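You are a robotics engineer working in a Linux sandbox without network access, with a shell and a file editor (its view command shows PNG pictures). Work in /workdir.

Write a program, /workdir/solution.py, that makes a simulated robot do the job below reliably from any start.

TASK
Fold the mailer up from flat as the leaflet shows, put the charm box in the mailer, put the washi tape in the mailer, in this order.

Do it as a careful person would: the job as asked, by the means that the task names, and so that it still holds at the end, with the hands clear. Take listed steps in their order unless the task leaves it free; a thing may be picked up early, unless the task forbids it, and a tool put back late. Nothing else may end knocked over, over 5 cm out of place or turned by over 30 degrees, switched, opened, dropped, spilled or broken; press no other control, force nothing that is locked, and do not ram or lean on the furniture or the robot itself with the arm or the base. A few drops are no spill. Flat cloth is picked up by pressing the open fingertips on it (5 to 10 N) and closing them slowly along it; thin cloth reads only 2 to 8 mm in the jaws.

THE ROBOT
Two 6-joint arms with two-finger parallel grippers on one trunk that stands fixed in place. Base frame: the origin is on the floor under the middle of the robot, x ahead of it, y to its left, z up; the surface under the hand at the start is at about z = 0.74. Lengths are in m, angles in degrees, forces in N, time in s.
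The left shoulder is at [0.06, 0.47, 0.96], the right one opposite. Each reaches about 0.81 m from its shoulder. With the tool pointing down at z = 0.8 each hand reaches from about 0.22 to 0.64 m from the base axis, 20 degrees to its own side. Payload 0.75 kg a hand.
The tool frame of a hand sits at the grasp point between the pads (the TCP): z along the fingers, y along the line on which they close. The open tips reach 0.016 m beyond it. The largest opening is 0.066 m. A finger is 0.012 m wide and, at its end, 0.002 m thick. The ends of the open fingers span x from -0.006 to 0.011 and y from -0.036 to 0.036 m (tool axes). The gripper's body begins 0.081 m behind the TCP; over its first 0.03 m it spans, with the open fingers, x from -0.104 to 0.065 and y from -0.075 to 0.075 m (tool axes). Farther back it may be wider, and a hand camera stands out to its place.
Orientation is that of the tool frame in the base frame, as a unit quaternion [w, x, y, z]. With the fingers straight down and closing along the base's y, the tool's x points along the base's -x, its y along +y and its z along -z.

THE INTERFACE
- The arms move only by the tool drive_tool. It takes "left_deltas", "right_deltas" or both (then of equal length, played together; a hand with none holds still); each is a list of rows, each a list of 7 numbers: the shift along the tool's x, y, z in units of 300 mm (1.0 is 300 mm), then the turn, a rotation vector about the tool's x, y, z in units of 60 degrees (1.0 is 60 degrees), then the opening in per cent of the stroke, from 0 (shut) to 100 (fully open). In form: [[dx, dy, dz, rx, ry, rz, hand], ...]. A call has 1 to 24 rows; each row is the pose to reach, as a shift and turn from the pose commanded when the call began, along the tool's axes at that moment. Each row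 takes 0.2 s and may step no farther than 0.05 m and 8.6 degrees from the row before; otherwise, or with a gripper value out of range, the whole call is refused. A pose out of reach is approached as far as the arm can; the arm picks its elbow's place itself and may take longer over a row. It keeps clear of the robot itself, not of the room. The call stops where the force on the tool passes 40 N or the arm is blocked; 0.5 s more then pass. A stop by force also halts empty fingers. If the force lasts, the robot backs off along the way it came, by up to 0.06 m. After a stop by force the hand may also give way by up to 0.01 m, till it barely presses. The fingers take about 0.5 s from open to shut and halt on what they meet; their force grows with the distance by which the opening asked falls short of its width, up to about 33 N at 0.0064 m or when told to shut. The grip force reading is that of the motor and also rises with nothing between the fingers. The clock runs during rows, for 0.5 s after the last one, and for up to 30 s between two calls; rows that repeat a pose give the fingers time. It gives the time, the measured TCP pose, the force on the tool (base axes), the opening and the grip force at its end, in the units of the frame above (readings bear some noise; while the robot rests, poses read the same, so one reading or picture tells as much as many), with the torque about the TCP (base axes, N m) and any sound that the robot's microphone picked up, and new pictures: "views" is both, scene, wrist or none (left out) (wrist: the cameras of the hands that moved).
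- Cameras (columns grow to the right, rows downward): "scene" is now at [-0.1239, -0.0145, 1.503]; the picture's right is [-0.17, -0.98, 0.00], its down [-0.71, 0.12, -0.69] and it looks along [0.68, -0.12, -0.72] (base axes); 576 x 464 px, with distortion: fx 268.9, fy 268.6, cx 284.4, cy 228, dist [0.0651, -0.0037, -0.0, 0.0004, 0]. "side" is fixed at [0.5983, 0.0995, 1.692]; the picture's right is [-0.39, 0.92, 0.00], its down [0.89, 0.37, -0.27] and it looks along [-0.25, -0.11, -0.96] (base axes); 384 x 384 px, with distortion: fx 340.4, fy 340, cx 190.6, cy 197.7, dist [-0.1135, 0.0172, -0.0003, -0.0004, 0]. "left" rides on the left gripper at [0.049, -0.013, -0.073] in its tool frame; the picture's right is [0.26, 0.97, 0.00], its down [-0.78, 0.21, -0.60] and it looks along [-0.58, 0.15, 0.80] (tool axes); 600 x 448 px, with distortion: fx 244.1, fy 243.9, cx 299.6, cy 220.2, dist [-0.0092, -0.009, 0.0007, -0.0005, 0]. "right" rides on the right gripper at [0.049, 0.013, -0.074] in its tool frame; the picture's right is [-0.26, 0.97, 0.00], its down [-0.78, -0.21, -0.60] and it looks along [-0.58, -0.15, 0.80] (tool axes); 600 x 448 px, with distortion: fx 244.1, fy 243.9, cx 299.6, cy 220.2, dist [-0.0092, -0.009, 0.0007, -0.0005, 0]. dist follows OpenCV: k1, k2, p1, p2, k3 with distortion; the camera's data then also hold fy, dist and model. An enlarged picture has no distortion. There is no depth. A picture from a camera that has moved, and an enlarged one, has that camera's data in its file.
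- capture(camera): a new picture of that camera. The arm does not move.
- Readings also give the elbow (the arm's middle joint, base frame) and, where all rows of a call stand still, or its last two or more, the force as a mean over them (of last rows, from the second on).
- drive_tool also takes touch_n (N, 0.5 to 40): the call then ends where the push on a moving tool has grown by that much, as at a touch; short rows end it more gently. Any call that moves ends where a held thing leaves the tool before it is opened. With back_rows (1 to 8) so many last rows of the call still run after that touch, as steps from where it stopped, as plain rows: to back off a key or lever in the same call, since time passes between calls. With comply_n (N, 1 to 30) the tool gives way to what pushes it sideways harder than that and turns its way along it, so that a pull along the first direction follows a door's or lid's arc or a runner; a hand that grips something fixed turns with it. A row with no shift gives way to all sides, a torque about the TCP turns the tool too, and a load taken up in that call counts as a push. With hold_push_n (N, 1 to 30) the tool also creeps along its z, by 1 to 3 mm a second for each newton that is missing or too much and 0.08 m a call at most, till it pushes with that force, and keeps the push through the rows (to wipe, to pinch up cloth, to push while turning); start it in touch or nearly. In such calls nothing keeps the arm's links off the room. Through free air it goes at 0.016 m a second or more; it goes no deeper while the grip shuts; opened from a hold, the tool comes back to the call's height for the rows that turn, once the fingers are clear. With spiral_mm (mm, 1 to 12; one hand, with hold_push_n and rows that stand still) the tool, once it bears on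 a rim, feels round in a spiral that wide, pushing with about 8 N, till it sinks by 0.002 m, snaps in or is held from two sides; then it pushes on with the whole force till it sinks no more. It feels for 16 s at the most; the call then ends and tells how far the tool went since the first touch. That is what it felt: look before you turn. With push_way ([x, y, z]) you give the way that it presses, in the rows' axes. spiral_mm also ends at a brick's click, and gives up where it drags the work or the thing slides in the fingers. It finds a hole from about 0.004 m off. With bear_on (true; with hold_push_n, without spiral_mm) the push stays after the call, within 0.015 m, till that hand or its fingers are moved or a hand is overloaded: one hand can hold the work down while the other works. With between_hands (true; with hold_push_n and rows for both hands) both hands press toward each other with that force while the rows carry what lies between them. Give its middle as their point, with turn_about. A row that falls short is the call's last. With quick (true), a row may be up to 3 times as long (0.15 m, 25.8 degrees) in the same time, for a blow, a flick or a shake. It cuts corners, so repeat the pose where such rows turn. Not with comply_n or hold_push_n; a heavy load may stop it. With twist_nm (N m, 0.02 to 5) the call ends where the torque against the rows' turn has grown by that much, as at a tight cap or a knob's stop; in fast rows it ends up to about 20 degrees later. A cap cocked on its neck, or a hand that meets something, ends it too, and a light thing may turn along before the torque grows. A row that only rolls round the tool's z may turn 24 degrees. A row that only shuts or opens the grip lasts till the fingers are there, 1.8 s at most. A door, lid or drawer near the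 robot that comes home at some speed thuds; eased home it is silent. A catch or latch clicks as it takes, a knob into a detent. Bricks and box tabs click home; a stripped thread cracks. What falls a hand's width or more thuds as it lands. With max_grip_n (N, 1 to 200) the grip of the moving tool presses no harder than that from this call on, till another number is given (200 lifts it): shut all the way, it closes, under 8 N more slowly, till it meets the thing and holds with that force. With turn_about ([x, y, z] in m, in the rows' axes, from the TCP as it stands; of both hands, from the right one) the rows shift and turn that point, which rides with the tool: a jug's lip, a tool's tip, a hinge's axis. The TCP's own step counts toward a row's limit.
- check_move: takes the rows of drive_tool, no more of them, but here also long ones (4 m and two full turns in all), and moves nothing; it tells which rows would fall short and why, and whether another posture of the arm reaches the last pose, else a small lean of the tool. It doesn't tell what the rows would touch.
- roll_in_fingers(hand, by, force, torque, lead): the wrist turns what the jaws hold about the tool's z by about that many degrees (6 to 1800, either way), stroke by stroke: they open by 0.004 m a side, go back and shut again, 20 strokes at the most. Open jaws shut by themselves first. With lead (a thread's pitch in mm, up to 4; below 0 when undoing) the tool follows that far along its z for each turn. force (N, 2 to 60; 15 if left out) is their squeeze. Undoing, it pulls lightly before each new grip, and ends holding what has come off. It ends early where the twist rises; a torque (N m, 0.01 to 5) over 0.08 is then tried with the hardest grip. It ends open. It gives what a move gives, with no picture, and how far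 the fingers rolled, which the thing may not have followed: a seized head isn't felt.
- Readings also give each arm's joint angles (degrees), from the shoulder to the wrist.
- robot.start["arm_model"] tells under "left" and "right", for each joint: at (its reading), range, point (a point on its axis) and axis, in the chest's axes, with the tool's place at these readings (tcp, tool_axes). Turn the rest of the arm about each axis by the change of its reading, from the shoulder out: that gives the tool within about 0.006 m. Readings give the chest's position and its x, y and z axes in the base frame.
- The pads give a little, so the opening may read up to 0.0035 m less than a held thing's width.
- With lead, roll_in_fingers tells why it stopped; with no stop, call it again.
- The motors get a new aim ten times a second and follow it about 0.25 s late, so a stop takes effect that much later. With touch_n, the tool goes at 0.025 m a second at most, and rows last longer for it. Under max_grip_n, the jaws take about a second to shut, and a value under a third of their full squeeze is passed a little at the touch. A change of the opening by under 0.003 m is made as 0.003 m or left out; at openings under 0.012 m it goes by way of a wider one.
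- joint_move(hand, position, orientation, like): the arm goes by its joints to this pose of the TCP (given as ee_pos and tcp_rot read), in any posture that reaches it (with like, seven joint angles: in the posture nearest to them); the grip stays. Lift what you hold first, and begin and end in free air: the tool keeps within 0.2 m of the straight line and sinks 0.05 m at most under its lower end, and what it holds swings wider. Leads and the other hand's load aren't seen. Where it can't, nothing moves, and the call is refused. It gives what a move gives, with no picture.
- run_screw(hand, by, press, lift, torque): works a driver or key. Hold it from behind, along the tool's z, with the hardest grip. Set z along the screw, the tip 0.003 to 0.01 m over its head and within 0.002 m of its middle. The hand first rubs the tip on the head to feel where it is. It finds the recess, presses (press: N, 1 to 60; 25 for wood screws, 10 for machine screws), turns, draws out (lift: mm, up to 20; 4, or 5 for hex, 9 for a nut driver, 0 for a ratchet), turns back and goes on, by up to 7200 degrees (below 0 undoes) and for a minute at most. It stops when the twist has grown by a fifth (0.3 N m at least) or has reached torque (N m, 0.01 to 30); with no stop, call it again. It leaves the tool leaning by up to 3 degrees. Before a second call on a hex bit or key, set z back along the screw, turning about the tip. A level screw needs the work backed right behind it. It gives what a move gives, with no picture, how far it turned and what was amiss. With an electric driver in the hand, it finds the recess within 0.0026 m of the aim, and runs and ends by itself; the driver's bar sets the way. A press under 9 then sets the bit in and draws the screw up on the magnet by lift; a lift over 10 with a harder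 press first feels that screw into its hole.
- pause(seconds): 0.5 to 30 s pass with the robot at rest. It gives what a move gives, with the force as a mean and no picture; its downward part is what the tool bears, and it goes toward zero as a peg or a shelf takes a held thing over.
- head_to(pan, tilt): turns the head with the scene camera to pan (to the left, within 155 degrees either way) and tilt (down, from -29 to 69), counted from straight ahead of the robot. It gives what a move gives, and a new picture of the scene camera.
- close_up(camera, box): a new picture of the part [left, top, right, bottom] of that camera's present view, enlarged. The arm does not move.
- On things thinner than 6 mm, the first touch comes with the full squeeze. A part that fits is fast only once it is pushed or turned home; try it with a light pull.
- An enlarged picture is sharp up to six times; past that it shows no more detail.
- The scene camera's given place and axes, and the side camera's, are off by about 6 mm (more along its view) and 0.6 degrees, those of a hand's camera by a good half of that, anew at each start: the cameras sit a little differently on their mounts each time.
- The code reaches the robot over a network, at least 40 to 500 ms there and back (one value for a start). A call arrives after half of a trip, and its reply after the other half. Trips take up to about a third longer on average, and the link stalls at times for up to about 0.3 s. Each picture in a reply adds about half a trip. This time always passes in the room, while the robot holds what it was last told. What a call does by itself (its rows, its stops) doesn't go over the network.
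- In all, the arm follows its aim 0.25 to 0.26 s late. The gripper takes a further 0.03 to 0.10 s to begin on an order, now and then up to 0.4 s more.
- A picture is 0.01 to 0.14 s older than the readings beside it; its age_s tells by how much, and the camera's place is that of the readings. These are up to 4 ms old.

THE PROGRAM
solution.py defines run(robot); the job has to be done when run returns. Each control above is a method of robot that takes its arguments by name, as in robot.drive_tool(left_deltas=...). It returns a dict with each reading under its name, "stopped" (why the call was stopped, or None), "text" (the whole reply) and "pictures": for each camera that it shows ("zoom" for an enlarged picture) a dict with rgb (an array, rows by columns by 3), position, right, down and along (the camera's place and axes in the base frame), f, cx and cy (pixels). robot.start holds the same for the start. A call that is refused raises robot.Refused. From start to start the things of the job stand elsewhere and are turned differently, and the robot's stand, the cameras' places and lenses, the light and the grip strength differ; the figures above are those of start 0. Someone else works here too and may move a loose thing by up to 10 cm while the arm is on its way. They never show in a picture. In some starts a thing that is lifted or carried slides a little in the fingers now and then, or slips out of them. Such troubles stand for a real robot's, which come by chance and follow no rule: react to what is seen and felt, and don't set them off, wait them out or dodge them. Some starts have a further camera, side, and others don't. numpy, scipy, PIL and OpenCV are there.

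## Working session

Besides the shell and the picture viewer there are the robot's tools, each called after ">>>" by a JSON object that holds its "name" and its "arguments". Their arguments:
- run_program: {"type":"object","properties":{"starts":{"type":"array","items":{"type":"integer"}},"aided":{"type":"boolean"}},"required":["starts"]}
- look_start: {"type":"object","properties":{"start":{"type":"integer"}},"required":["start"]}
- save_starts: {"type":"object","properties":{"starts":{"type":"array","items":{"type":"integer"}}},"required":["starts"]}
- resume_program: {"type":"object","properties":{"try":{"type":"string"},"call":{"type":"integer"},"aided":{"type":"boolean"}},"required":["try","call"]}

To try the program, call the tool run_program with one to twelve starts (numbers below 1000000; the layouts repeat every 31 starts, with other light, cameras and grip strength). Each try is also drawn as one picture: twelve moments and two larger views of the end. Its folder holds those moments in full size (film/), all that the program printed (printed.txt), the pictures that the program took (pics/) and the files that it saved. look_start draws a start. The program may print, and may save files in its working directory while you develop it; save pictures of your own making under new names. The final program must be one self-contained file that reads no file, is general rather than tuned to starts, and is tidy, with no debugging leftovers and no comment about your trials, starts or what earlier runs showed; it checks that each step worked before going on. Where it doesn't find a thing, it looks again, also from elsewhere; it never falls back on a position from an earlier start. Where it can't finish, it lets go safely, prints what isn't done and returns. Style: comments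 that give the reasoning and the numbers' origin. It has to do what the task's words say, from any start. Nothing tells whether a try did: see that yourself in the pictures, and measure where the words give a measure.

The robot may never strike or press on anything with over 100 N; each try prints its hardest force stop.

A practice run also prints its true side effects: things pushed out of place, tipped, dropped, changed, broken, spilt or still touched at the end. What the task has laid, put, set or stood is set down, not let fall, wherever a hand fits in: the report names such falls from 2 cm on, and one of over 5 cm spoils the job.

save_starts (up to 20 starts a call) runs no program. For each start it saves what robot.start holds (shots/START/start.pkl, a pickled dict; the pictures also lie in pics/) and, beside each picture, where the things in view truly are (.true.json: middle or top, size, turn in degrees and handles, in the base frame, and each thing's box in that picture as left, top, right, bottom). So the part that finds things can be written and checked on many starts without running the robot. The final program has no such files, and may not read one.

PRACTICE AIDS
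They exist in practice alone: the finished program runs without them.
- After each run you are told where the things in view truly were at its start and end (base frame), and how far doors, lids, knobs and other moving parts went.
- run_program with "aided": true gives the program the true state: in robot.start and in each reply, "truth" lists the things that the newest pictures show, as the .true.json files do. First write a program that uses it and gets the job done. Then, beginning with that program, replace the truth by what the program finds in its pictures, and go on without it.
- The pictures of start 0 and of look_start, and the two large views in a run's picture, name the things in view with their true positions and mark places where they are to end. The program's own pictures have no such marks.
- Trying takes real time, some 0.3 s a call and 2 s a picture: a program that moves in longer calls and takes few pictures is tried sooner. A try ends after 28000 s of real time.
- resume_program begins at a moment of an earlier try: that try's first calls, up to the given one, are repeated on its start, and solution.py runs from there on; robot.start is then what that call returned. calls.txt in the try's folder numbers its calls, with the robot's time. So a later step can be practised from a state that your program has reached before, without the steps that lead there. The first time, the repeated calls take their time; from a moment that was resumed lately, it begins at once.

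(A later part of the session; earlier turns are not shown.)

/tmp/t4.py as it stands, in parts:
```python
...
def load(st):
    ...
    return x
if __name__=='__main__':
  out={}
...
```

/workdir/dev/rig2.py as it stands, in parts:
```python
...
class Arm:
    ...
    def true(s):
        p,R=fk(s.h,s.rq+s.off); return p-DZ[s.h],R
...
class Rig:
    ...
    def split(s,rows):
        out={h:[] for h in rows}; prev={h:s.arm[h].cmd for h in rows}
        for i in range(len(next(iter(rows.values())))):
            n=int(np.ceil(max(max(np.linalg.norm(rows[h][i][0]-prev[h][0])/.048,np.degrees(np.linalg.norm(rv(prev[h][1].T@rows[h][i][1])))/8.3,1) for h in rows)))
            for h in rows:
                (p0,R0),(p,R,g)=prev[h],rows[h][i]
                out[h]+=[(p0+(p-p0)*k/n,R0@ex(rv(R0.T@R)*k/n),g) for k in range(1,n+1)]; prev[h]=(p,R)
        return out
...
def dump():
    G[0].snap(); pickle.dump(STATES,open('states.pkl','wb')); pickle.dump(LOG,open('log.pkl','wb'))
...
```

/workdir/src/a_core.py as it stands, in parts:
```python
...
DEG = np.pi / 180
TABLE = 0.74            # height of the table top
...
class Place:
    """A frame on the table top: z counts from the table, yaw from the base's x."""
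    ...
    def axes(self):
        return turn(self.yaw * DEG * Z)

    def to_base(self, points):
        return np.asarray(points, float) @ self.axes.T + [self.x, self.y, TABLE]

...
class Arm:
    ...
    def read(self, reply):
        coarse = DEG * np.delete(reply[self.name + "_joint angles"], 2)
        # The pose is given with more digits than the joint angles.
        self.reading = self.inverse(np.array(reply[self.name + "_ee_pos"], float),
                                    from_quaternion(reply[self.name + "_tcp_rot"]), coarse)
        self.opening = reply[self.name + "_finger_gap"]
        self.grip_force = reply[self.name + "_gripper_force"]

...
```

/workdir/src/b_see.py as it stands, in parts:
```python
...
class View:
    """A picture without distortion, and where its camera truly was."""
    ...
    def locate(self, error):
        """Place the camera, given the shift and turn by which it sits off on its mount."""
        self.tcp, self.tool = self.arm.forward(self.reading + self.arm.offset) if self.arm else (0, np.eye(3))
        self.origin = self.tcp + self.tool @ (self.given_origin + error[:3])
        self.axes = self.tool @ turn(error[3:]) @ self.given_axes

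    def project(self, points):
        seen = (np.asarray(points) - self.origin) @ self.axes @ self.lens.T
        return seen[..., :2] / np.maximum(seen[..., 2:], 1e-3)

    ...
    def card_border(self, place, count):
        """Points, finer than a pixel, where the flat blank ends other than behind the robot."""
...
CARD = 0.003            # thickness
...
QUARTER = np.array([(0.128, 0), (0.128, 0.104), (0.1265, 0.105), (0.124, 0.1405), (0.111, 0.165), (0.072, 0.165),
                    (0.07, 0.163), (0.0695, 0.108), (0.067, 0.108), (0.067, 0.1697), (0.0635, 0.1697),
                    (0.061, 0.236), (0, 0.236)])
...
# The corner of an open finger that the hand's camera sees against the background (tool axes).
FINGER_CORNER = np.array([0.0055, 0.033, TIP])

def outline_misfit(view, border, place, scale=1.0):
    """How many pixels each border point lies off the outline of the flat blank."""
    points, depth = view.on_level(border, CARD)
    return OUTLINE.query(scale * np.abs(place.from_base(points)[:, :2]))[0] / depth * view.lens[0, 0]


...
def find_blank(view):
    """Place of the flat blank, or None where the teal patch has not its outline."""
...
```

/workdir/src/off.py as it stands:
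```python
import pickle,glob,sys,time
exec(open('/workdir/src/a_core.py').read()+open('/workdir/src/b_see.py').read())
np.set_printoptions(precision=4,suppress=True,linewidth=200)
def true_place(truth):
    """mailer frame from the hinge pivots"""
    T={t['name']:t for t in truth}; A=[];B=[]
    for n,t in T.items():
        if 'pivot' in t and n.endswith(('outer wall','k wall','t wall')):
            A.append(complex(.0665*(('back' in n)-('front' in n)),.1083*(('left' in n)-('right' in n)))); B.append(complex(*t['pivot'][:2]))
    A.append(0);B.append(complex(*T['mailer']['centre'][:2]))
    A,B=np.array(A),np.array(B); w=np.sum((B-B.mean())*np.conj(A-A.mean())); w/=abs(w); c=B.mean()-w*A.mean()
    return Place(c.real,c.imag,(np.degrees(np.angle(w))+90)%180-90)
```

```bash
cd /workdir; sed -i 's/FINGER_CORNER = np.array(\[0.0055, 0.033, TIP\])/FINGER_CORNER = np.array([0.0065, 0.033, TIP])/' src/b_see.py; ls runs | tr '\n' ' '; python3 - <<'E'
import pickle,glob
for d in sorted(glob.glob('/workdir/runs/0[34]*_start2')):
    try: L=pickle.load(open(d+'/log.pkl','rb'))
    except Exception as e: print(d,e); continue
    n=sum('zoom' in r.get('pictures',{}) for _,_,r in L)
    print(d[-10:],len(L),n)
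L=pickle.load(open('/workdir/runs/048_start2/log.pkl','rb'))
for t,c,r in L:
    if 'zoom' in r.get('pictures',{}):
        p=r['pictures']['zoom']; print({k:(v if k!='rgb' else v.shape) for k,v in p.items()}); 
        for x in r['truth']: print(x)
        break
E
```

```text
002_start2 003_start2 004_start2 004_start3 004_start7 005_start2 006_start2 007_start2 008_start2 009_start2 010_start2 011_start2 012_start2 013_start2 014_start2 015_start2 016_start2 017_start2 018_start2 019_start2 020_start2 021_start2 022_start2 023_start2 024_start2 025_start2 026_start2 027_start2 028_start2 029_start2 030_start2 031_start2 032_start2 033_start2 034_start2 035_start2 036_start2 037_start2 038_start2 039_start2 040_start2 041_start2 042_start2 043_start2 044_start2 045_start2 046_start2 047_start2 048_start2 049_start0 049_start1 049_start14 049_start18 049_start2 049_start3 049_start4 049_start5 049_start6 049_start7 049_start8 049_start9 030_start2 57 21
031_start2 23 11
032_start2 96 35
033_start2 40 16
034_start2 53 22
035_start2 53 22
036_start2 33 14
037_start2 195 74
038_start2 22 11
039_start2 12 6
040_start2 73 28
041_start2 10 5
042_start2 21 10
043_start2 20 10
044_start2 22 11
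045_start2 25 12
046_start2 26 12
047_start2 14 7
048_start2 217 82
049_start2 30 6
{'position': array([-0.1314, -0.    ,  1.4909]), 'right': array([-7.e-04, -1.e+00,  0.e+00]), 'down': array([-8.185e-01,  5.000e-04, -5.745e-01]), 'along': array([ 5.745e-01, -4.000e-04, -8.185e-01]), 'f': 747.3, 'cx': 286.5, 'cy': 230.3, 'age_s': 0.023, 'rgb': (461, 576, 3)}
{'name': 'mailer', 'centre': [0.482, -0.019, 0.741], 'size': [0.216, 0.133, 0.003], 'yaw': -91.0, 'tilt': 0, 'foot_top_z': [0.74, 0.743]}
{'name': 'charm box', 'centre': [0.616, 0.357, 0.753], 'size': [0.05, 0.05, 0.026], 'yaw': 58.0, 'tilt': 0, 'foot_top_z': [0.74, 0.766]}
{'name': 'mailer inside', 'top': [0.486, -0.019, 0.743], 'size': [0.172, 0.106], 'yaw': -91.0}
{'name': 'washi tape', 'centre': [0.471, -0.331, 0.75], 'size': [0.044, 0.044, 0.02], 'yaw': 118.0, 'tilt': 0, 'foot_top_z': [0.74, 0.76]}
{'name': 'mailer right inner wall', 'centre': [0.477, -0.228, 0.741], 'handles': [[0.477, -0.251, 0.741]], 'moves': 'turns', 'axis': [-1.0, 0.02, 0.0], 'pivot': [0.478, -0.197, 0.741], 'now': 0.0, 'shut_open': [90.0, 0.0]}
{'name': 'mailer right wall top', 'centre': [0.478, -0.193, 0.741], 'moves': 'turns', 'axis': [-1.0, 0.02, 0.0], 'pivot': [0.478, -0.19, 0.741], 'now': 0.0, 'shut_open': [90.0, 0.0]}
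{'name': 'mailer right front ear', 'centre': [0.382, -0.151, 0.741], 'handles': [[0.386, -0.176, 0.741]], 'moves': 'turns', 'axis': [-1.0, 0.02, 0.0], 'pivot': [0.381, -0.121, 0.741], 'now': 0.0, 'shut_open': [90.0, 0.0]}
{'name': 'mailer left inner wall', 'centre': [0.488, 0.19, 0.741], 'handles': [[0.488, 0.214, 0.741]], 'moves': 'turns', 'axis': [1.0, -0.02, 0.0], 'pivot': [0.487, 0.159, 0.741], 'now': 0.0, 'shut_open': [90.0, 0.0]}
{'name': 'mailer right outer wall', 'centre': [0.479, -0.159, 0.741], 'moves': 'turns', 'axis': [-1.0, 0.02, 0.0], 'pivot': [0.48, -0.127, 0.741], 'now': 0.0, 'shut_open': [90.0, 0.0]}
{'name': 'mailer left wall top', 'centre': [0.487, 0.156, 0.741], 'moves': 'turns', 'axis': [1.0, -0.02, 0.0], 'pivot': [0.487, 0.153, 0.741], 'now': 0.0, 'shut_open': [90.0, 0.0]}
{'name': 'mailer left front ear', 'centre': [0.389, 0.119, 0.741], 'handles': [[0.394, 0.143, 0.741]], 'moves': 'turns', 'axis': [1.0, -0.02, 0.0], 'pivot': [0.386, 0.089, 0.741], 'now': 0.0, 'shut_open': [90.0, 0.0]}
{'name': 'mailer left outer wall', 'centre': [0.486, 0.121, 0.741], 'moves': 'turns', 'axis': [1.0, -0.02, 0.0], 'pivot': [0.485, 0.09, 0.741], 'now': 0.0, 'shut_open': [90.0, 0.0]}
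{'name': 'sequin pot', 'centre': [0.58, -0.33, 0.759], 'size': [0.04, 0.04, 0.038], 'yaw': -90.0, 'tilt': 0, 'foot_top_z': [0.74, 0.778]}
{'name': 'mailer right back ear', 'centre': [0.576, -0.156, 0.741], 'handles': [[0.571, -0.18, 0.741]], 'moves': 'turns', 'axis': [-1.0, 0.02, 0.0], 'pivot': [0.579, -0.126, 0.741], 'now': 0.0, 'shut_open': [90.0, 0.0]}
{'name': 'mailer left back ear', 'centre': [0.583, 0.114, 0.741], 'handles': [[0.579, 0.138, 0.741]], 'moves': 'turns', 'axis': [1.0, -0.02, 0.0], 'pivot': [0.584, 0.084, 0.741], 'now': 0.0, 'shut_open': [90.0, 0.0]}
{'name': 'mailer front wall', 'centre': [0.384, -0.016, 0.741], 'moves': 'turns', 'axis': [0.02, 1.0, 0.0], 'pivot': [0.416, -0.017, 0.741], 'now': 0.0, 'shut_open': [90.0, 0.0]}
```

```bash
cd /workdir; cat > /tmp/t6.py <<'E'
import pickle,cv2,numpy as np,sys
L=pickle.load(open(f'/workdir/runs/{sys.argv[1]}_start2/log.pkl','rb'))
ims=[]
want=list(map(int,sys.argv[2:]))
for i,(t,c,r) in enumerate(L):
    if 'zoom' in r.get('pictures',{}):
        if not want: print(i,L[i-1][0],end='; '); continue
        if i in want:
            im=r['pictures']['zoom']['rgb'].copy()
            o={''.join(w[0] for w in t['name'].split()[1:]).upper():t['now'] for t in r['truth'] if 'now' in t}
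            s=' '.join(f'{k}={v:.0f}' for k,v in sorted(o.items()) if abs(v)>3)
            cv2.putText(im,f'{i} '+s[:60],(2,14),0,.45,(255,0,0),1); cv2.putText(im,s[60:],(2,30),0,.45,(255,0,0),1)
            ims.append(im)
if ims:
    while len(ims)%3: ims.append(ims[0]*0)
    cv2.imwrite('/tmp/m.png',np.vstack([np.hstack(ims[i:i+3]) for i in range(0,len(ims),3)])[...,::-1])
E
python3 /tmp/t6.py 048
```

```text
4 jm; 11 up; 13 away; 18 lift; 20 rel; 24 pinch; 26 crank; 29 open; 32 unbend; 34 up; 37 raise; 39 over; 41 over; 43 over; 45 off; 47 hup; 49 away; 56 up; 58 away; 63 lift; 65 rel; 69 pinch; 71 crank; 74 open; 77 unbend; 79 up; 82 raise; 84 over; 86 over; 88 over; 90 off; 92 hup; 97 swing; 99 back; 101 fold; 103 pinch; 105 open; 108 swing; 110 back; 112 fold; 114 pinch; 116 open; 118 hup; 124 swing; 126 back; 128 fold; 130 pinch; 132 open; 135 swing; 137 back; 139 fold; 141 pinch; 143 open; 145 hup; 152 push; 154 lift; 156 lift; 158 rel; 161 raise; 163 roll; 165 hup; 167 roll; 169 pinch; 171 pinch; 173 pinch; 175 open; 178 press; 180 up; 188 push; 190 lift; 192 lift; 194 rel; 197 raise; 199 roll; 201 hup; 203 roll; 205 pinch; 207 pinch; 209 pinch; 211 open; 214 press; 216 up; 
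```

```bash
cd /workdir; python3 /tmp/t6.py 048 13 20 34 49 92 118 145 180 216
```

```text
(no output)
```

View /tmp/m.png

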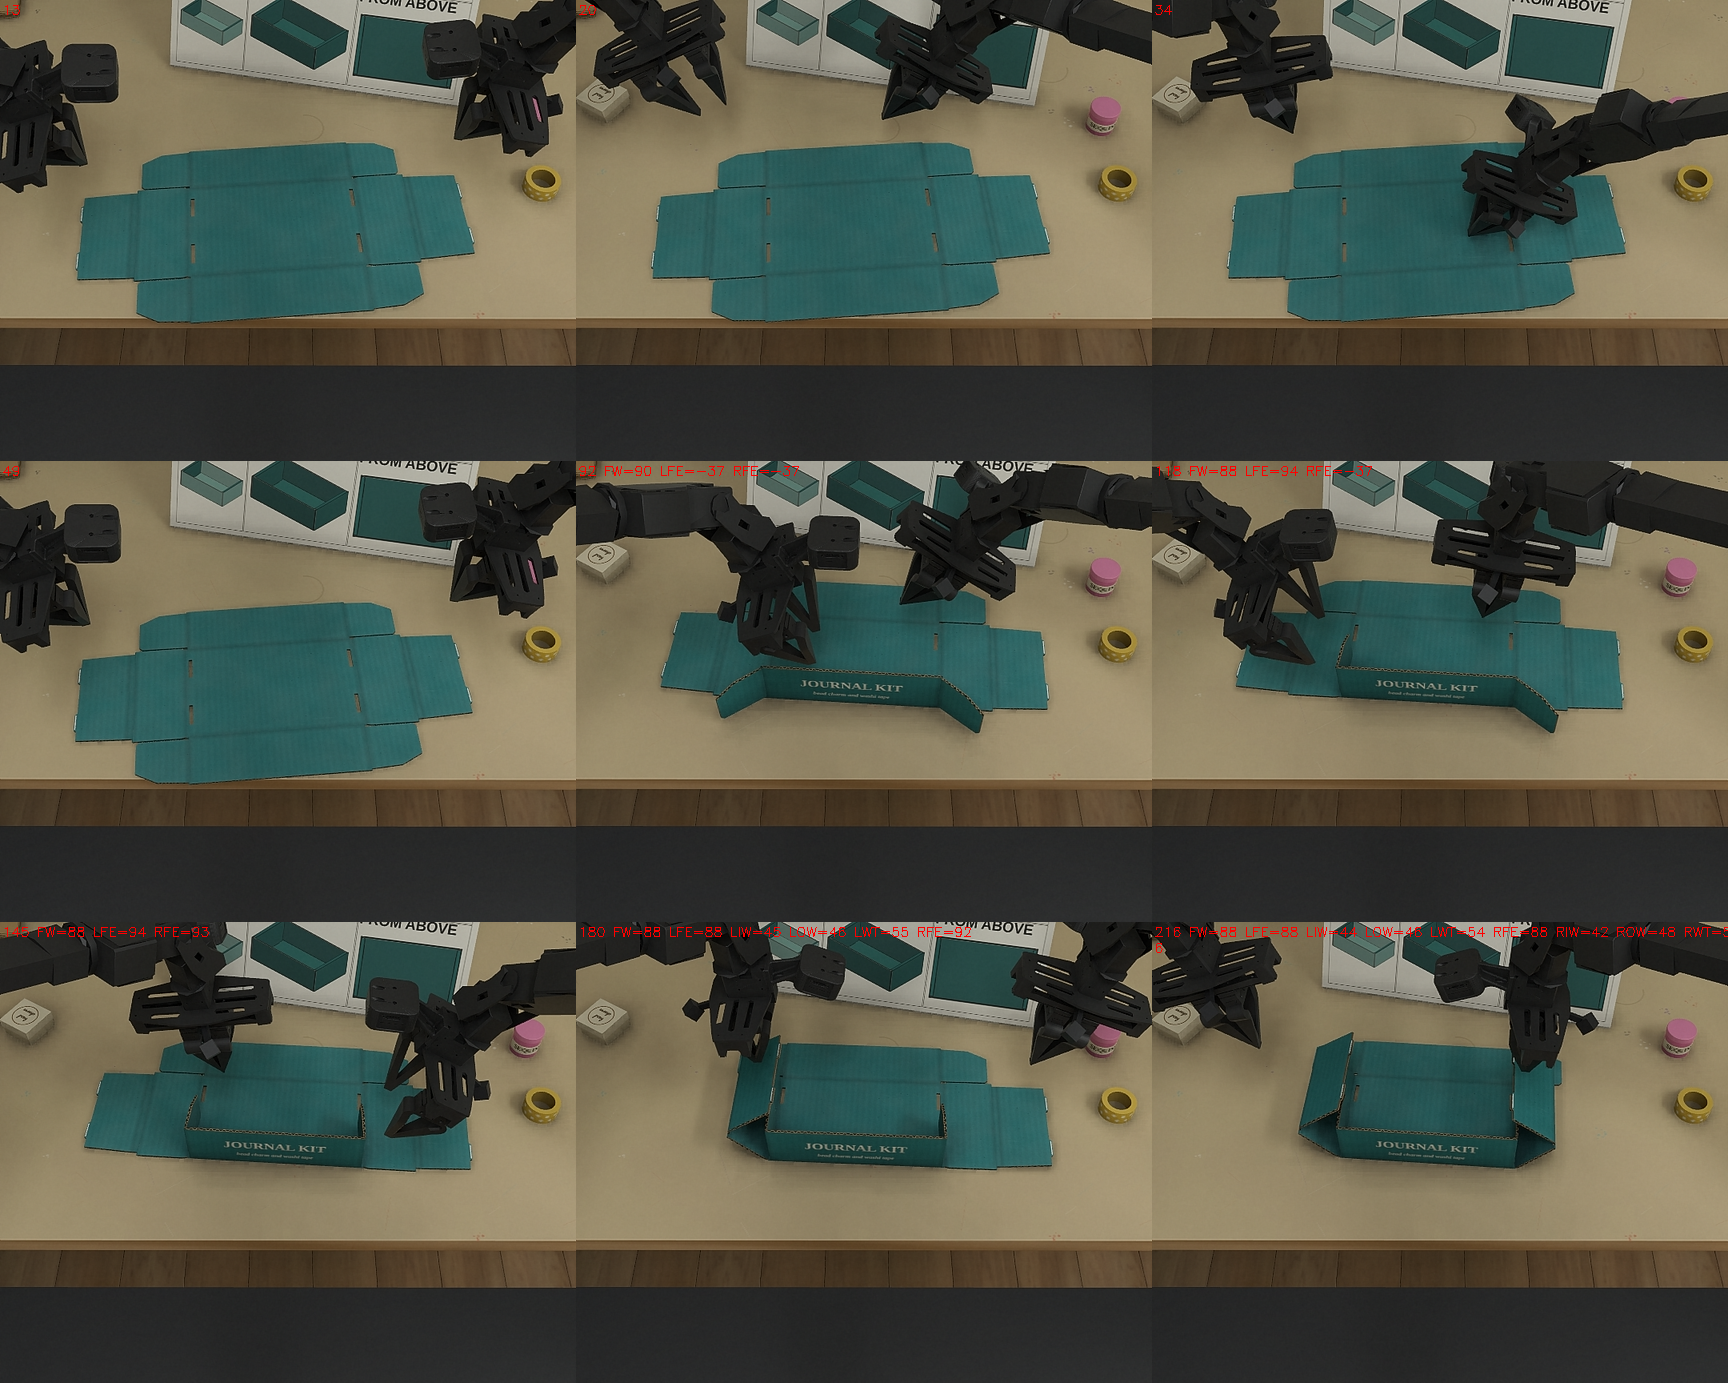

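```bash
cd /workdir; cat dev/lay.py | head -30; ls shots; python3 - <<'E'
exec(open('/workdir/src/off.py').read())
import json
for st in range(20):
    fs=glob.glob(f'/workdir/shots/{st}/pics/*scene*.true.json')
    T=json.load(open(fs[0])); 
    if isinstance(T,dict): T=T.get('things',T)
    D={t['name']:t for t in T}
    p=true_place(T)
    print(st,np.round([p.x,p.y,p.yaw],3),*[(n.split()[-1],np.round(t['centre'][:2],2).tolist(),t.get('yaw')) for n,t in D.items() if not n.startswith('mailer')])
for d in sorted(glob.glob('/workdir/runs/049_*')):
    L=pickle.load(open(d+'/log.pkl','rb'))
    a={t['name']:t.get('centre') for t in L[0][2]['truth']}; b={t['name']:t.get('centre') for _,_,r in L for t in r.get('truth',[])}
    print(d[-8:],[(n,a[n],b[n]) for n in ('mailer','charm box','washi tape') if n in a and np.abs(np.subtract(a[n],b[n])).max()>.002])
E
```

```text
import sys,pickle,numpy as np,cv2
sys.path.insert(0,'/workdir/dev')
def proj(c,P):
    R=np.array([c['right'],c['down'],c['along']]);X=(P-np.array(c['position']))@R.T
    x=X[...,:2]/X[...,2:]; d=c.get('dist',[0]*5); r2=(x**2).sum(-1,keepdims=True)
    x=x*(1+d[0]*r2+d[1]*r2*r2)
    return x*[c['f'],c.get('fy',c['f'])]+[c['cx'],c['cy']]
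ims=[]
for i in range(20):
    s=pickle.load(open(f'shots/{i}/start.pkl','rb')); c=s['pictures']['side']
    xs=np.arange(.75,.15,-.003); ys=np.arange(.55,-.55,-.003)
    P=np.stack([*np.meshgrid(xs,ys,indexing='ij'),np.full((len(xs),len(ys)),.74)],-1)
    uv=proj(c,P).astype(np.float32); im=cv2.remap(np.ascontiguousarray(c['rgb'][...,::-1]),uv[...,0],uv[...,1],cv2.INTER_LINEAR)
    for x in (.3,.44,.6): cv2.line(im,(0,int((.75-x)/.003)),(400,int((.75-x)/.003)),(0,0,255),1)
    cv2.putText(im,str(i),(3,15),0,.5,(0,255,255),1); ims.append(im)
cv2.imwrite('/tmp/m.png',np.vstack([np.hstack(ims[k:k+4]) for k in range(0,20,4)]))
0
1
10
11
12
13
14
15
16
17
18
19
2
3
4
5
6
7
8
9
0 [  0.406   0.003 -15.265] ('box', [0.52, 0.28], 86.0) ('tape', [0.51, -0.24], 11.0) ('pot', [0.58, -0.28], -90.0)
1 [  0.393   0.08  -32.735] ('box', [0.37, 0.34], 58.0) ('tape', [0.32, -0.25], 15.0)
2 [ 0.482 -0.019 -1.263] ('box', [0.62, 0.36], 58.0) ('tape', [0.47, -0.33], 118.0) ('pot', [0.58, -0.33], -90.0)
3 [ 0.448 -0.043 -3.945] ('box', [0.39, 0.32], 138.0) ('tape', [0.38, -0.34], -81.0) ('pot', [0.53, -0.33], -90.0)
4 [ 0.459 -0.025 -4.945] ('box', [0.36, 0.29], 15.0) ('tape', [0.4, -0.37], -54.0) ('pot', [0.53, -0.38], -90.0)
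5 [  0.423   0.023 -23.402] ('box', [0.45, 0.32], -153.0) ('tape', [0.35, -0.34], -90.0)
6 [  0.413   0.034 -28.314] ('box', [0.32, 0.34], 29.0) ('tape', [0.32, -0.32], 140.0)
7 [ 0.391  0.027 -6.197] ('box', [0.48, 0.33], -153.0) ('tape', [0.43, -0.34], -108.0)
8 [  0.42    0.023 -30.764] ('box', [0.5, 0.4], 73.0) ('tape', [0.59, -0.41], -17.0) ('pot', [0.53, -0.33], -90.0)
9 [ 0.437  0.065 10.104] ('box', [0.31, 0.34], -137.0) ('tape', [0.31, -0.37], 48.0) ('pot', [0.53, -0.28], -90.0)
10 [ 0.45  -0.025 24.289] ('box', [0.4, 0.36], 79.0) ('tape', [0.44, -0.4], -177.0) ('pot', [0.48, -0.33], -90.0)
11 [0.458 0.046 2.123] ('box', [0.49, 0.36], 105.0) ('tape', [0.36, -0.29], 28.0) ('pot', [0.58, -0.33], -90.0)
12 [ 0.502 -0.005  2.942] ('box', [0.45, 0.3], 13.0) ('tape', [0.36, -0.31], 78.0) ('leaflet', [0.74, 0.07], -83.0)
13 [  0.424  -0.043 -22.283] ('box', [0.57, 0.29], -97.0) ('tape', [0.57, -0.23], -2.0)
14 [ 0.472 -0.123  4.474] ('box', [0.51, 0.29], 176.0) ('tape', [0.45, -0.46], -133.0) ('pot', [0.58, -0.48], -90.0)
15 [  0.397  -0.009 -28.691] ('box', [0.52, 0.4], -15.0) ('tape', [0.49, -0.26], -30.0) ('pot', [0.48, -0.33], -90.0)
16 [ 0.435  0.02  -7.921] ('box', [0.47, 0.34], -111.0) ('tape', [0.47, -0.34], 113.0) ('pot', [0.58, -0.33], -90.0)
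17 [ 0.413 -0.034 32.632] ('box', [0.52, 0.45], 13.0) ('tape', [0.3, -0.25], -127.0)
18 [ 0.438 -0.069 -8.86 ] ('box', [0.34, 0.34], 156.0) ('tape', [0.29, -0.31], -137.0) ('pot', [0.53, -0.38], -90.0)
19 [  0.494   0.045 -18.669] ('box', [0.57, 0.35], -127.0) ('tape', [0.51, -0.32], 159.0)
9_start0 []
9_start1 []
_start14 []
_start18 []
9_start2 []
9_start3 []
9_start4 []
9_start5 []
9_start6 []
9_start7 []
9_start8 []
9_start9 []
```

```bash
cd /workdir; cat > /tmp/t7.py <<'E'
exec(open('/workdir/src/off.py').read())
import json
full=np.vstack([QUARTER,(QUARTER*[-1,1])[::-1],QUARTER*[-1,-1],(QUARTER*[1,-1])[::-1]]); full=np.c_[full,np.zeros(len(full))]
ims=[]
for st in range(20):
    s=pickle.load(open(f'shots/{st}/start.pkl','rb')); v=View(s['pictures']['side'],np.zeros(6))
    R=.0026
    xs=np.arange(.80,.15,-R); ys=np.arange(.56,-.56,-R)
    P=np.stack([*np.meshgrid(xs,ys,indexing='ij'),np.full((len(xs),len(ys)),.74)],-1)
    uv=v.project(P).astype(np.float32); im=cv2.remap(np.clip(v.rgb,0,255).astype(np.uint8),uv[...,0],uv[...,1],cv2.INTER_LINEAR)
    px=lambda p:np.c_[(.56-p[:,1])/R,(.8-p[:,0])/R].astype(np.int32)
    for pl,c in ((Place(.40,.01,5),(255,0,0)),(Place(.457,0,-6),(0,0,255))): cv2.polylines(im,[px(pl.to_base(full))],True,c,1)
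    D={}
    for f in glob.glob(f'shots/{st}/pics/*.true.json'):
        T=json.load(open(f)); T=T.get('things',T) if isinstance(T,dict) else T
        D.update({t['name']:t for t in T})
    for n,t in D.items():
        if not n.startswith('mailer'):
            c=px(np.array([t['centre']]))[0]; cv2.circle(im,tuple(map(int,c)),int(np.hypot(*t['size'][:2])/2/R*(1 if 'box' in n else .71)) if 'leaf' not in n else 3,(0,255,0),1)
    print(st,sorted(n for n in D if not n.startswith('mailer')),D.get('sequin pot',{}).get('centre'),D.get('leaflet',{}).get('centre'))
    cv2.putText(im,str(st),(3,15),0,.5,(255,255,0),1); ims.append(im)
cv2.imwrite('/tmp/m.png',np.vstack([np.hstack(ims[k:k+4]) for k in range(0,20,4)])[...,::-1])
E
python3 /tmp/t7.py | cut -c1-150
```

```text
0 ['charm box', 'sequin pot', 'washi tape'] [0.58, -0.28, 0.759] None
1 ['charm box', 'washi tape'] None None
2 ['charm box', 'sequin pot', 'washi tape'] [0.58, -0.33, 0.759] None
3 ['charm box', 'sequin pot', 'washi tape'] [0.53, -0.33, 0.759] None
4 ['charm box', 'sequin pot', 'washi tape'] [0.53, -0.38, 0.759] None
5 ['charm box', 'washi tape'] None None
6 ['charm box', 'washi tape'] None None
7 ['charm box', 'washi tape'] None None
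8 ['charm box', 'sequin pot', 'washi tape'] [0.53, -0.33, 0.759] None
9 ['charm box', 'sequin pot', 'washi tape'] [0.53, -0.28, 0.759] None
10 ['charm box', 'sequin pot', 'washi tape'] [0.48, -0.33, 0.759] None
11 ['charm box', 'sequin pot', 'washi tape'] [0.58, -0.33, 0.759] None
12 ['charm box', 'leaflet', 'washi tape'] None [0.744, 0.072, 0.873]
13 ['charm box', 'washi tape'] None None
14 ['charm box', 'sequin pot', 'washi tape'] [0.58, -0.48, 0.759] None
15 ['charm box', 'sequin pot', 'washi tape'] [0.48, -0.33, 0.759] None
16 ['charm box', 'sequin pot', 'washi tape'] [0.58, -0.33, 0.759] None
17 ['charm box', 'washi tape'] None None
18 ['charm box', 'sequin pot', 'washi tape'] [0.53, -0.38, 0.759] None
19 ['charm box', 'washi tape'] None None
```

View /tmp/m.png

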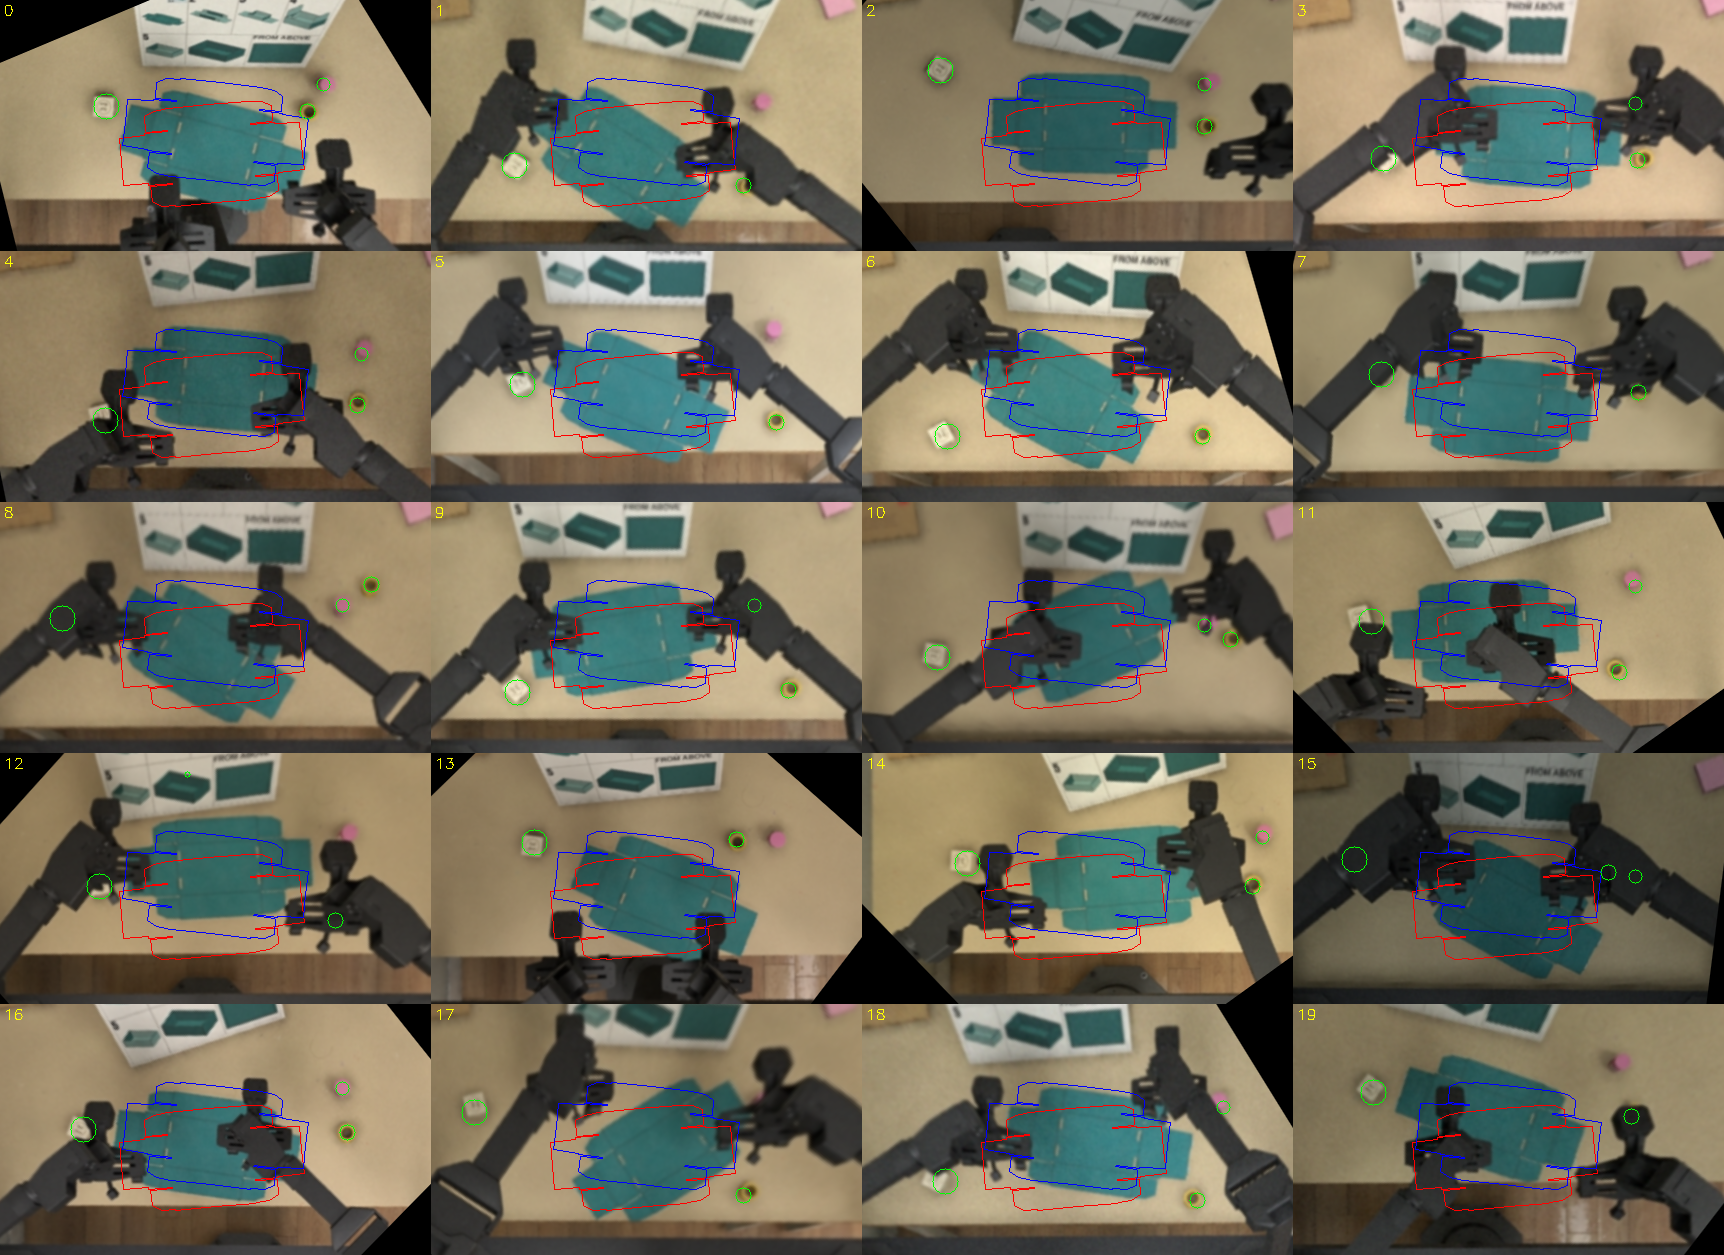

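```bash
cd /workdir; cat > /tmp/t8.py <<'E'
exec(open('/workdir/src/off.py').read())
ims=[];ims2=[]
for st in [0,1,2,3,4,5,6,7,8,9,14,18]:
    L=pickle.load(open(f'/workdir/runs/049_start{st}/log.pkl','rb'))
    Zs=[r for n,k,r in L if 'zoom' in r.get('pictures',{})]
    ims.append(cv2.resize(Zs[0]['pictures']['zoom']['rgb'],(576,300))) if 0 else ims.append(np.pad(Zs[0]['pictures']['zoom']['rgb'],((0,464),(0,0),(0,0)))[:330])
    print(Zs[0]['pictures']['zoom']['rgb'].shape,Zs[2]['pictures']['zoom']['rgb'].shape,Zs[2]['pictures']['zoom']['f'])
cv2.imwrite('/tmp/m.png',np.vstack([np.hstack(ims[k:k+3]) for k in range(0,12,3)])[...,::-1])
E
python3 /tmp/t8.py | head -3
```

```text
(461, 576, 3) (461, 576, 3) 1091.5
(461, 576, 3) (461, 576, 3) 1079.0
(461, 576, 3) (461, 576, 3) 1085.5
```

View /tmp/m.png

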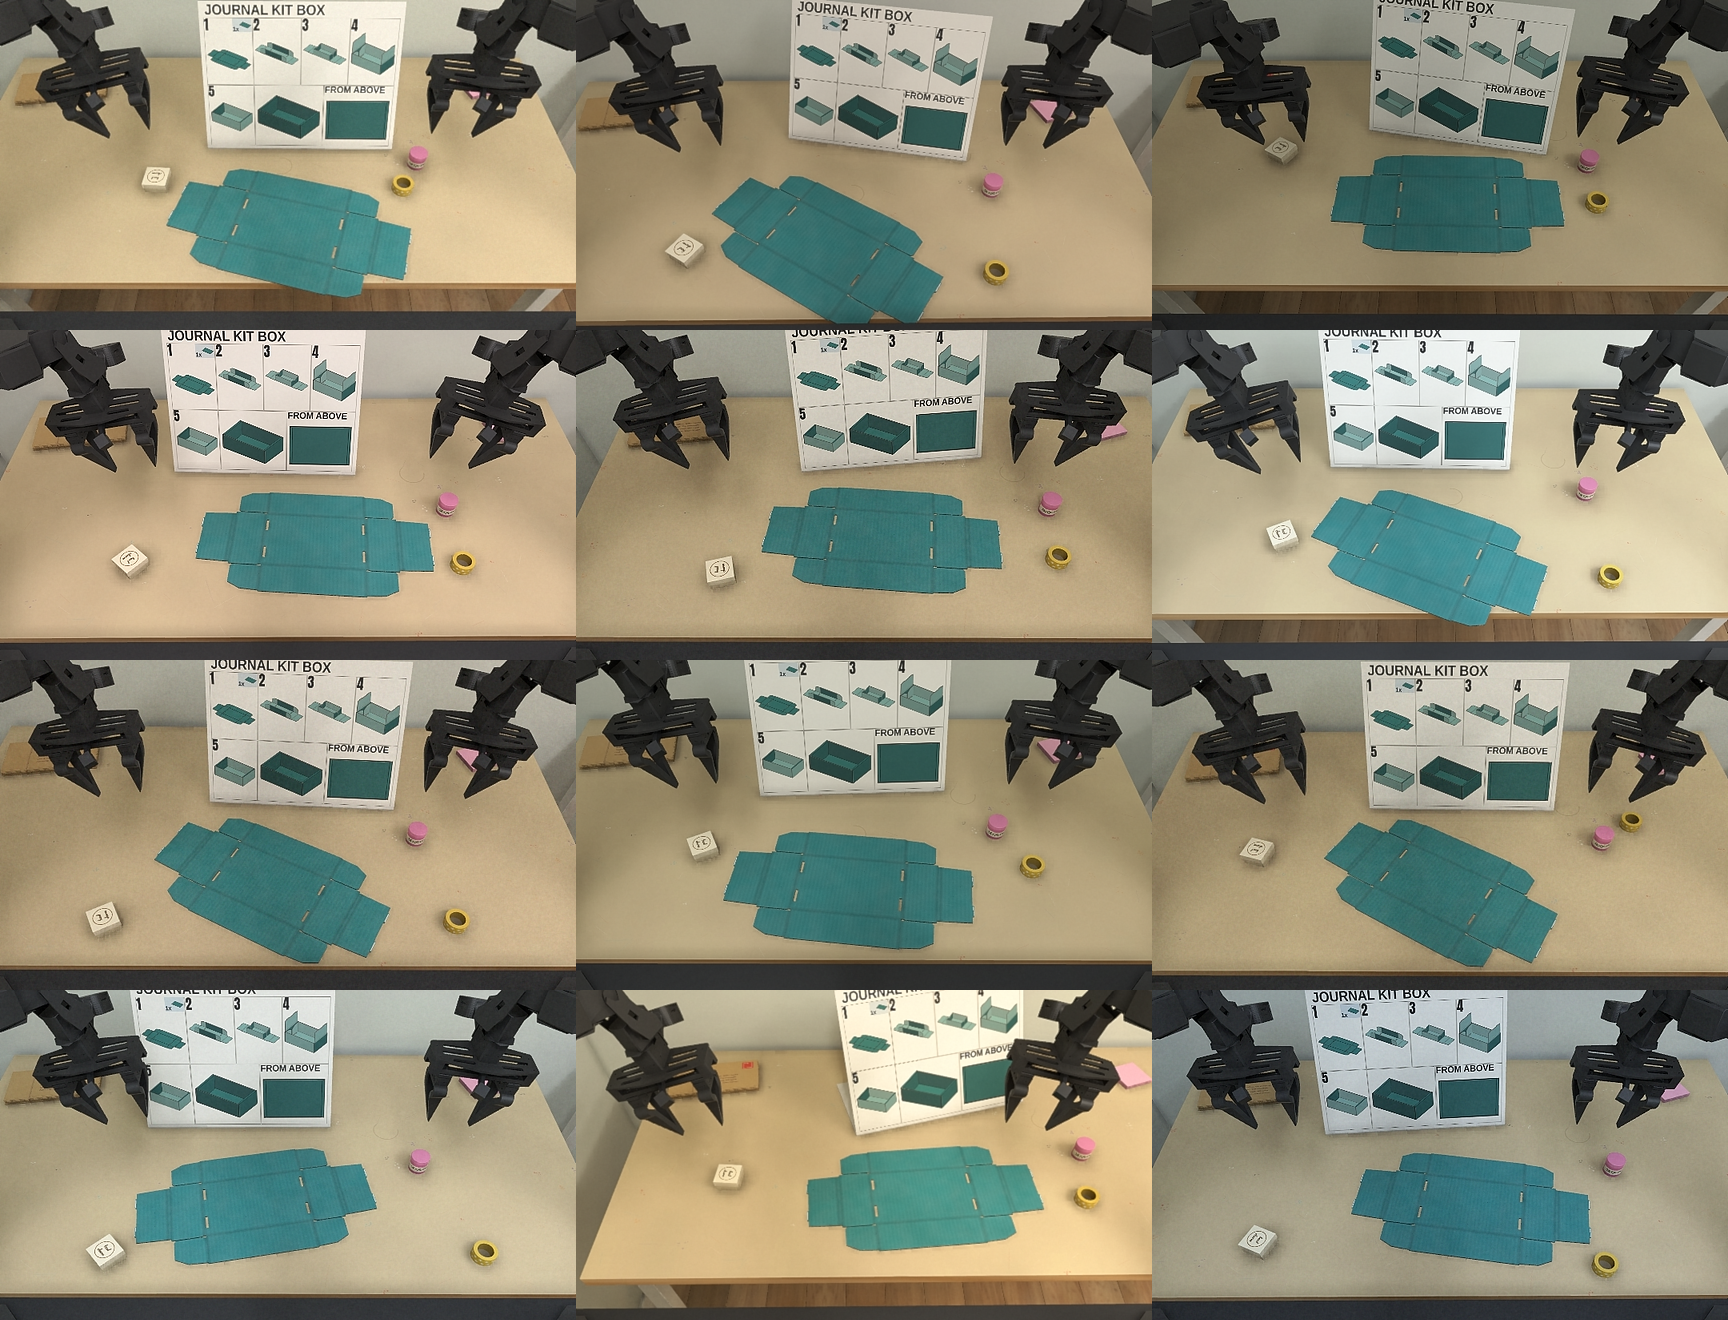

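```bash
cd /workdir; cat > /tmp/t9.py <<'E'
exec(open('/tmp/t4.py').read().split("if __name__")[0])
out={}
for st in [0,1,2,3,4,5,6,7,8,9,14,18]:
    arms,V,ZZ,tp=load(st); p0=find_blank(ZZ[1])
    # scene error in the true frame
    b=ZZ[1].card_border(p0,600); sp=np.repeat([.006,.6*DEG],3)
    def f(x): ZZ[1].locate(x*sp); return np.r_[outline_misfit(ZZ[1],b,tp)*.2,x]
    x=least_squares(f,np.zeros(6),loss='soft_l1').x
    out[st]=x*sp
pickle.dump(out,open('/tmp/scene_err.pkl','wb'))
rows=[[],[]]
for st in out:
    L=pickle.load(open(f'/workdir/runs/049_start{st}/log.pkl','rb'))
    Zs=[r for n,k,r in L if 'zoom' in r.get('pictures',{})]; T={t['name']:t for r in Zs for t in r['truth']}
    for i,(n,h) in enumerate((('charm box',.026),('washi tape',.02))):
        v=View(Zs[2+i]['pictures']['zoom'],out[st]); c=T[n]['centre']; g=np.arange(.06,-.06,-.0005)
        P=np.stack([*np.meshgrid(c[0]+g,c[1]+g,indexing='ij'),np.full((len(g),)*2,TABLE+h)],-1)
        uv=v.project(P).astype(np.float32); rows[i].append(cv2.remap(v.rgb.astype(np.uint8),uv[...,0],uv[...,1],cv2.INTER_LINEAR))
a=rows[0]+rows[1]
cv2.imwrite('/tmp/m.png',np.vstack([np.hstack(a[k:k+6]) for k in range(0,24,6)])[...,::-1])
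E
python3 /tmp/t9.py
```

```text
(no output)
```

View /tmp/m.png

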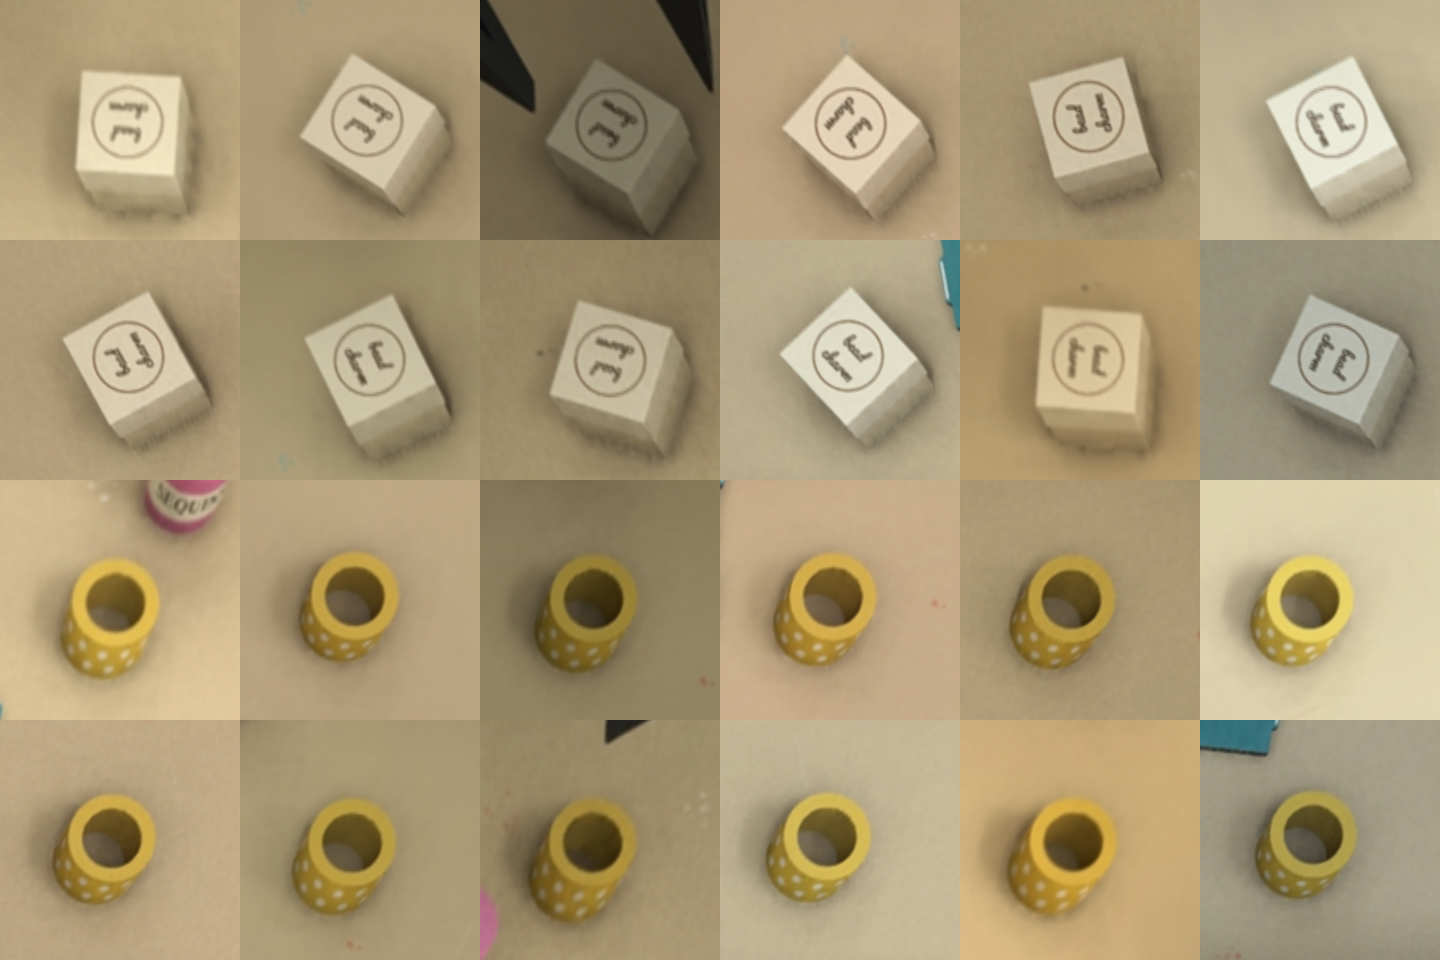

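```bash
cd /workdir; export OMP_NUM_THREADS=1; cat > /tmp/t10.py <<'E'
exec(open('/tmp/t4.py').read().split("if __name__")[0])
err=pickle.load(open('/tmp/scene_err.pkl','rb'))
acc=[]
for st in [0,1,2,3,4,5,6,7,8,9,14,18]:
    arms,V,ZZ,tp=load(st); v=ZZ[1]; v.locate(err[st]); print(st,np.round(err[st][:3]*1e3,1),np.round(err[st][3:]/DEG,2),'along',np.round(err[st][:3]@v.axes[:,2]*1e3,1))
    xs=np.arange(.14,-.14,-.0003); ys=np.arange(.26,-.26,-.0003)
    P=tp.to_base(np.stack([*np.meshgrid(xs,ys,indexing='ij'),np.full((len(xs),len(ys)),CARD)],-1))
    uv=v.project(P).astype(np.float32); im=cv2.remap(v.rgb,uv[...,0],uv[...,1],cv2.INTER_LINEAR); acc.append(im/np.median(im[400:500,800:900],axis=(0,1))*[50,120,130])
im=np.clip(np.mean(acc,0)*1.3,0,255).astype(np.uint8)
for u in (.1083,.1713,.178,.236,.24):
    for s in (1,-1): c=int((.26-s*u)/.0003); cv2.line(im,(c,430),(c,500),(255,0,0),1)
for u in (.1048,.165):
    for s in (1,-1): c=int((.26-s*u)/.0003); cv2.line(im,(c,130),(c,180),(255,0,0),1)
for x in (.0665,.128):
    for s in (1,-1): c=int((.14-s*x)/.0003); cv2.line(im,(800,c),(900,c),(255,0,0),1)
cv2.imwrite('/tmp/m.png',im[...,::-1])
E
python3 /tmp/t10.py
```

```text
0 [ 1.5  2.2 -8.7] [-0.04 -0.3  -0.06] along 8.0
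1 [ 8.6  3.7 -6.5] [-0.36 -1.23 -0.49] along 10.3
2 [ 4.6 -3.2 -3.1] [-0.18 -0.32  0.11] along 5.2
3 [ 2.1  2.3 -3. ] [ 0.3  -0.02  0.12] along 3.7
4 [  8.5   2.5 -15.6] [ 0.31 -0.18  0.29] along 17.7
5 [ 5.1  0.2 -2.4] [-0.21 -0.03 -0.34] along 4.9
6 [ 2.7  1.3 -9.6] [-0.55 -0.13 -0.26] along 9.4
7 [  4.5  -1.7 -20.1] [-0.05  0.48 -0.02] along 19.1
8 [ 8.8  8.1 -8.4] [ 0.21 -0.39  0.18] along 12.0
9 [  5.1  -1.7 -15.2] [-0.14  0.01 -0.06] along 15.4
14 [ 7.  -3.9 -7.8] [ 0.42 -0.48 -0.49] along 10.4
18 [ 1.9 -3.1 -5.7] [-0.13 -0.23 -0.28] along 5.7
```

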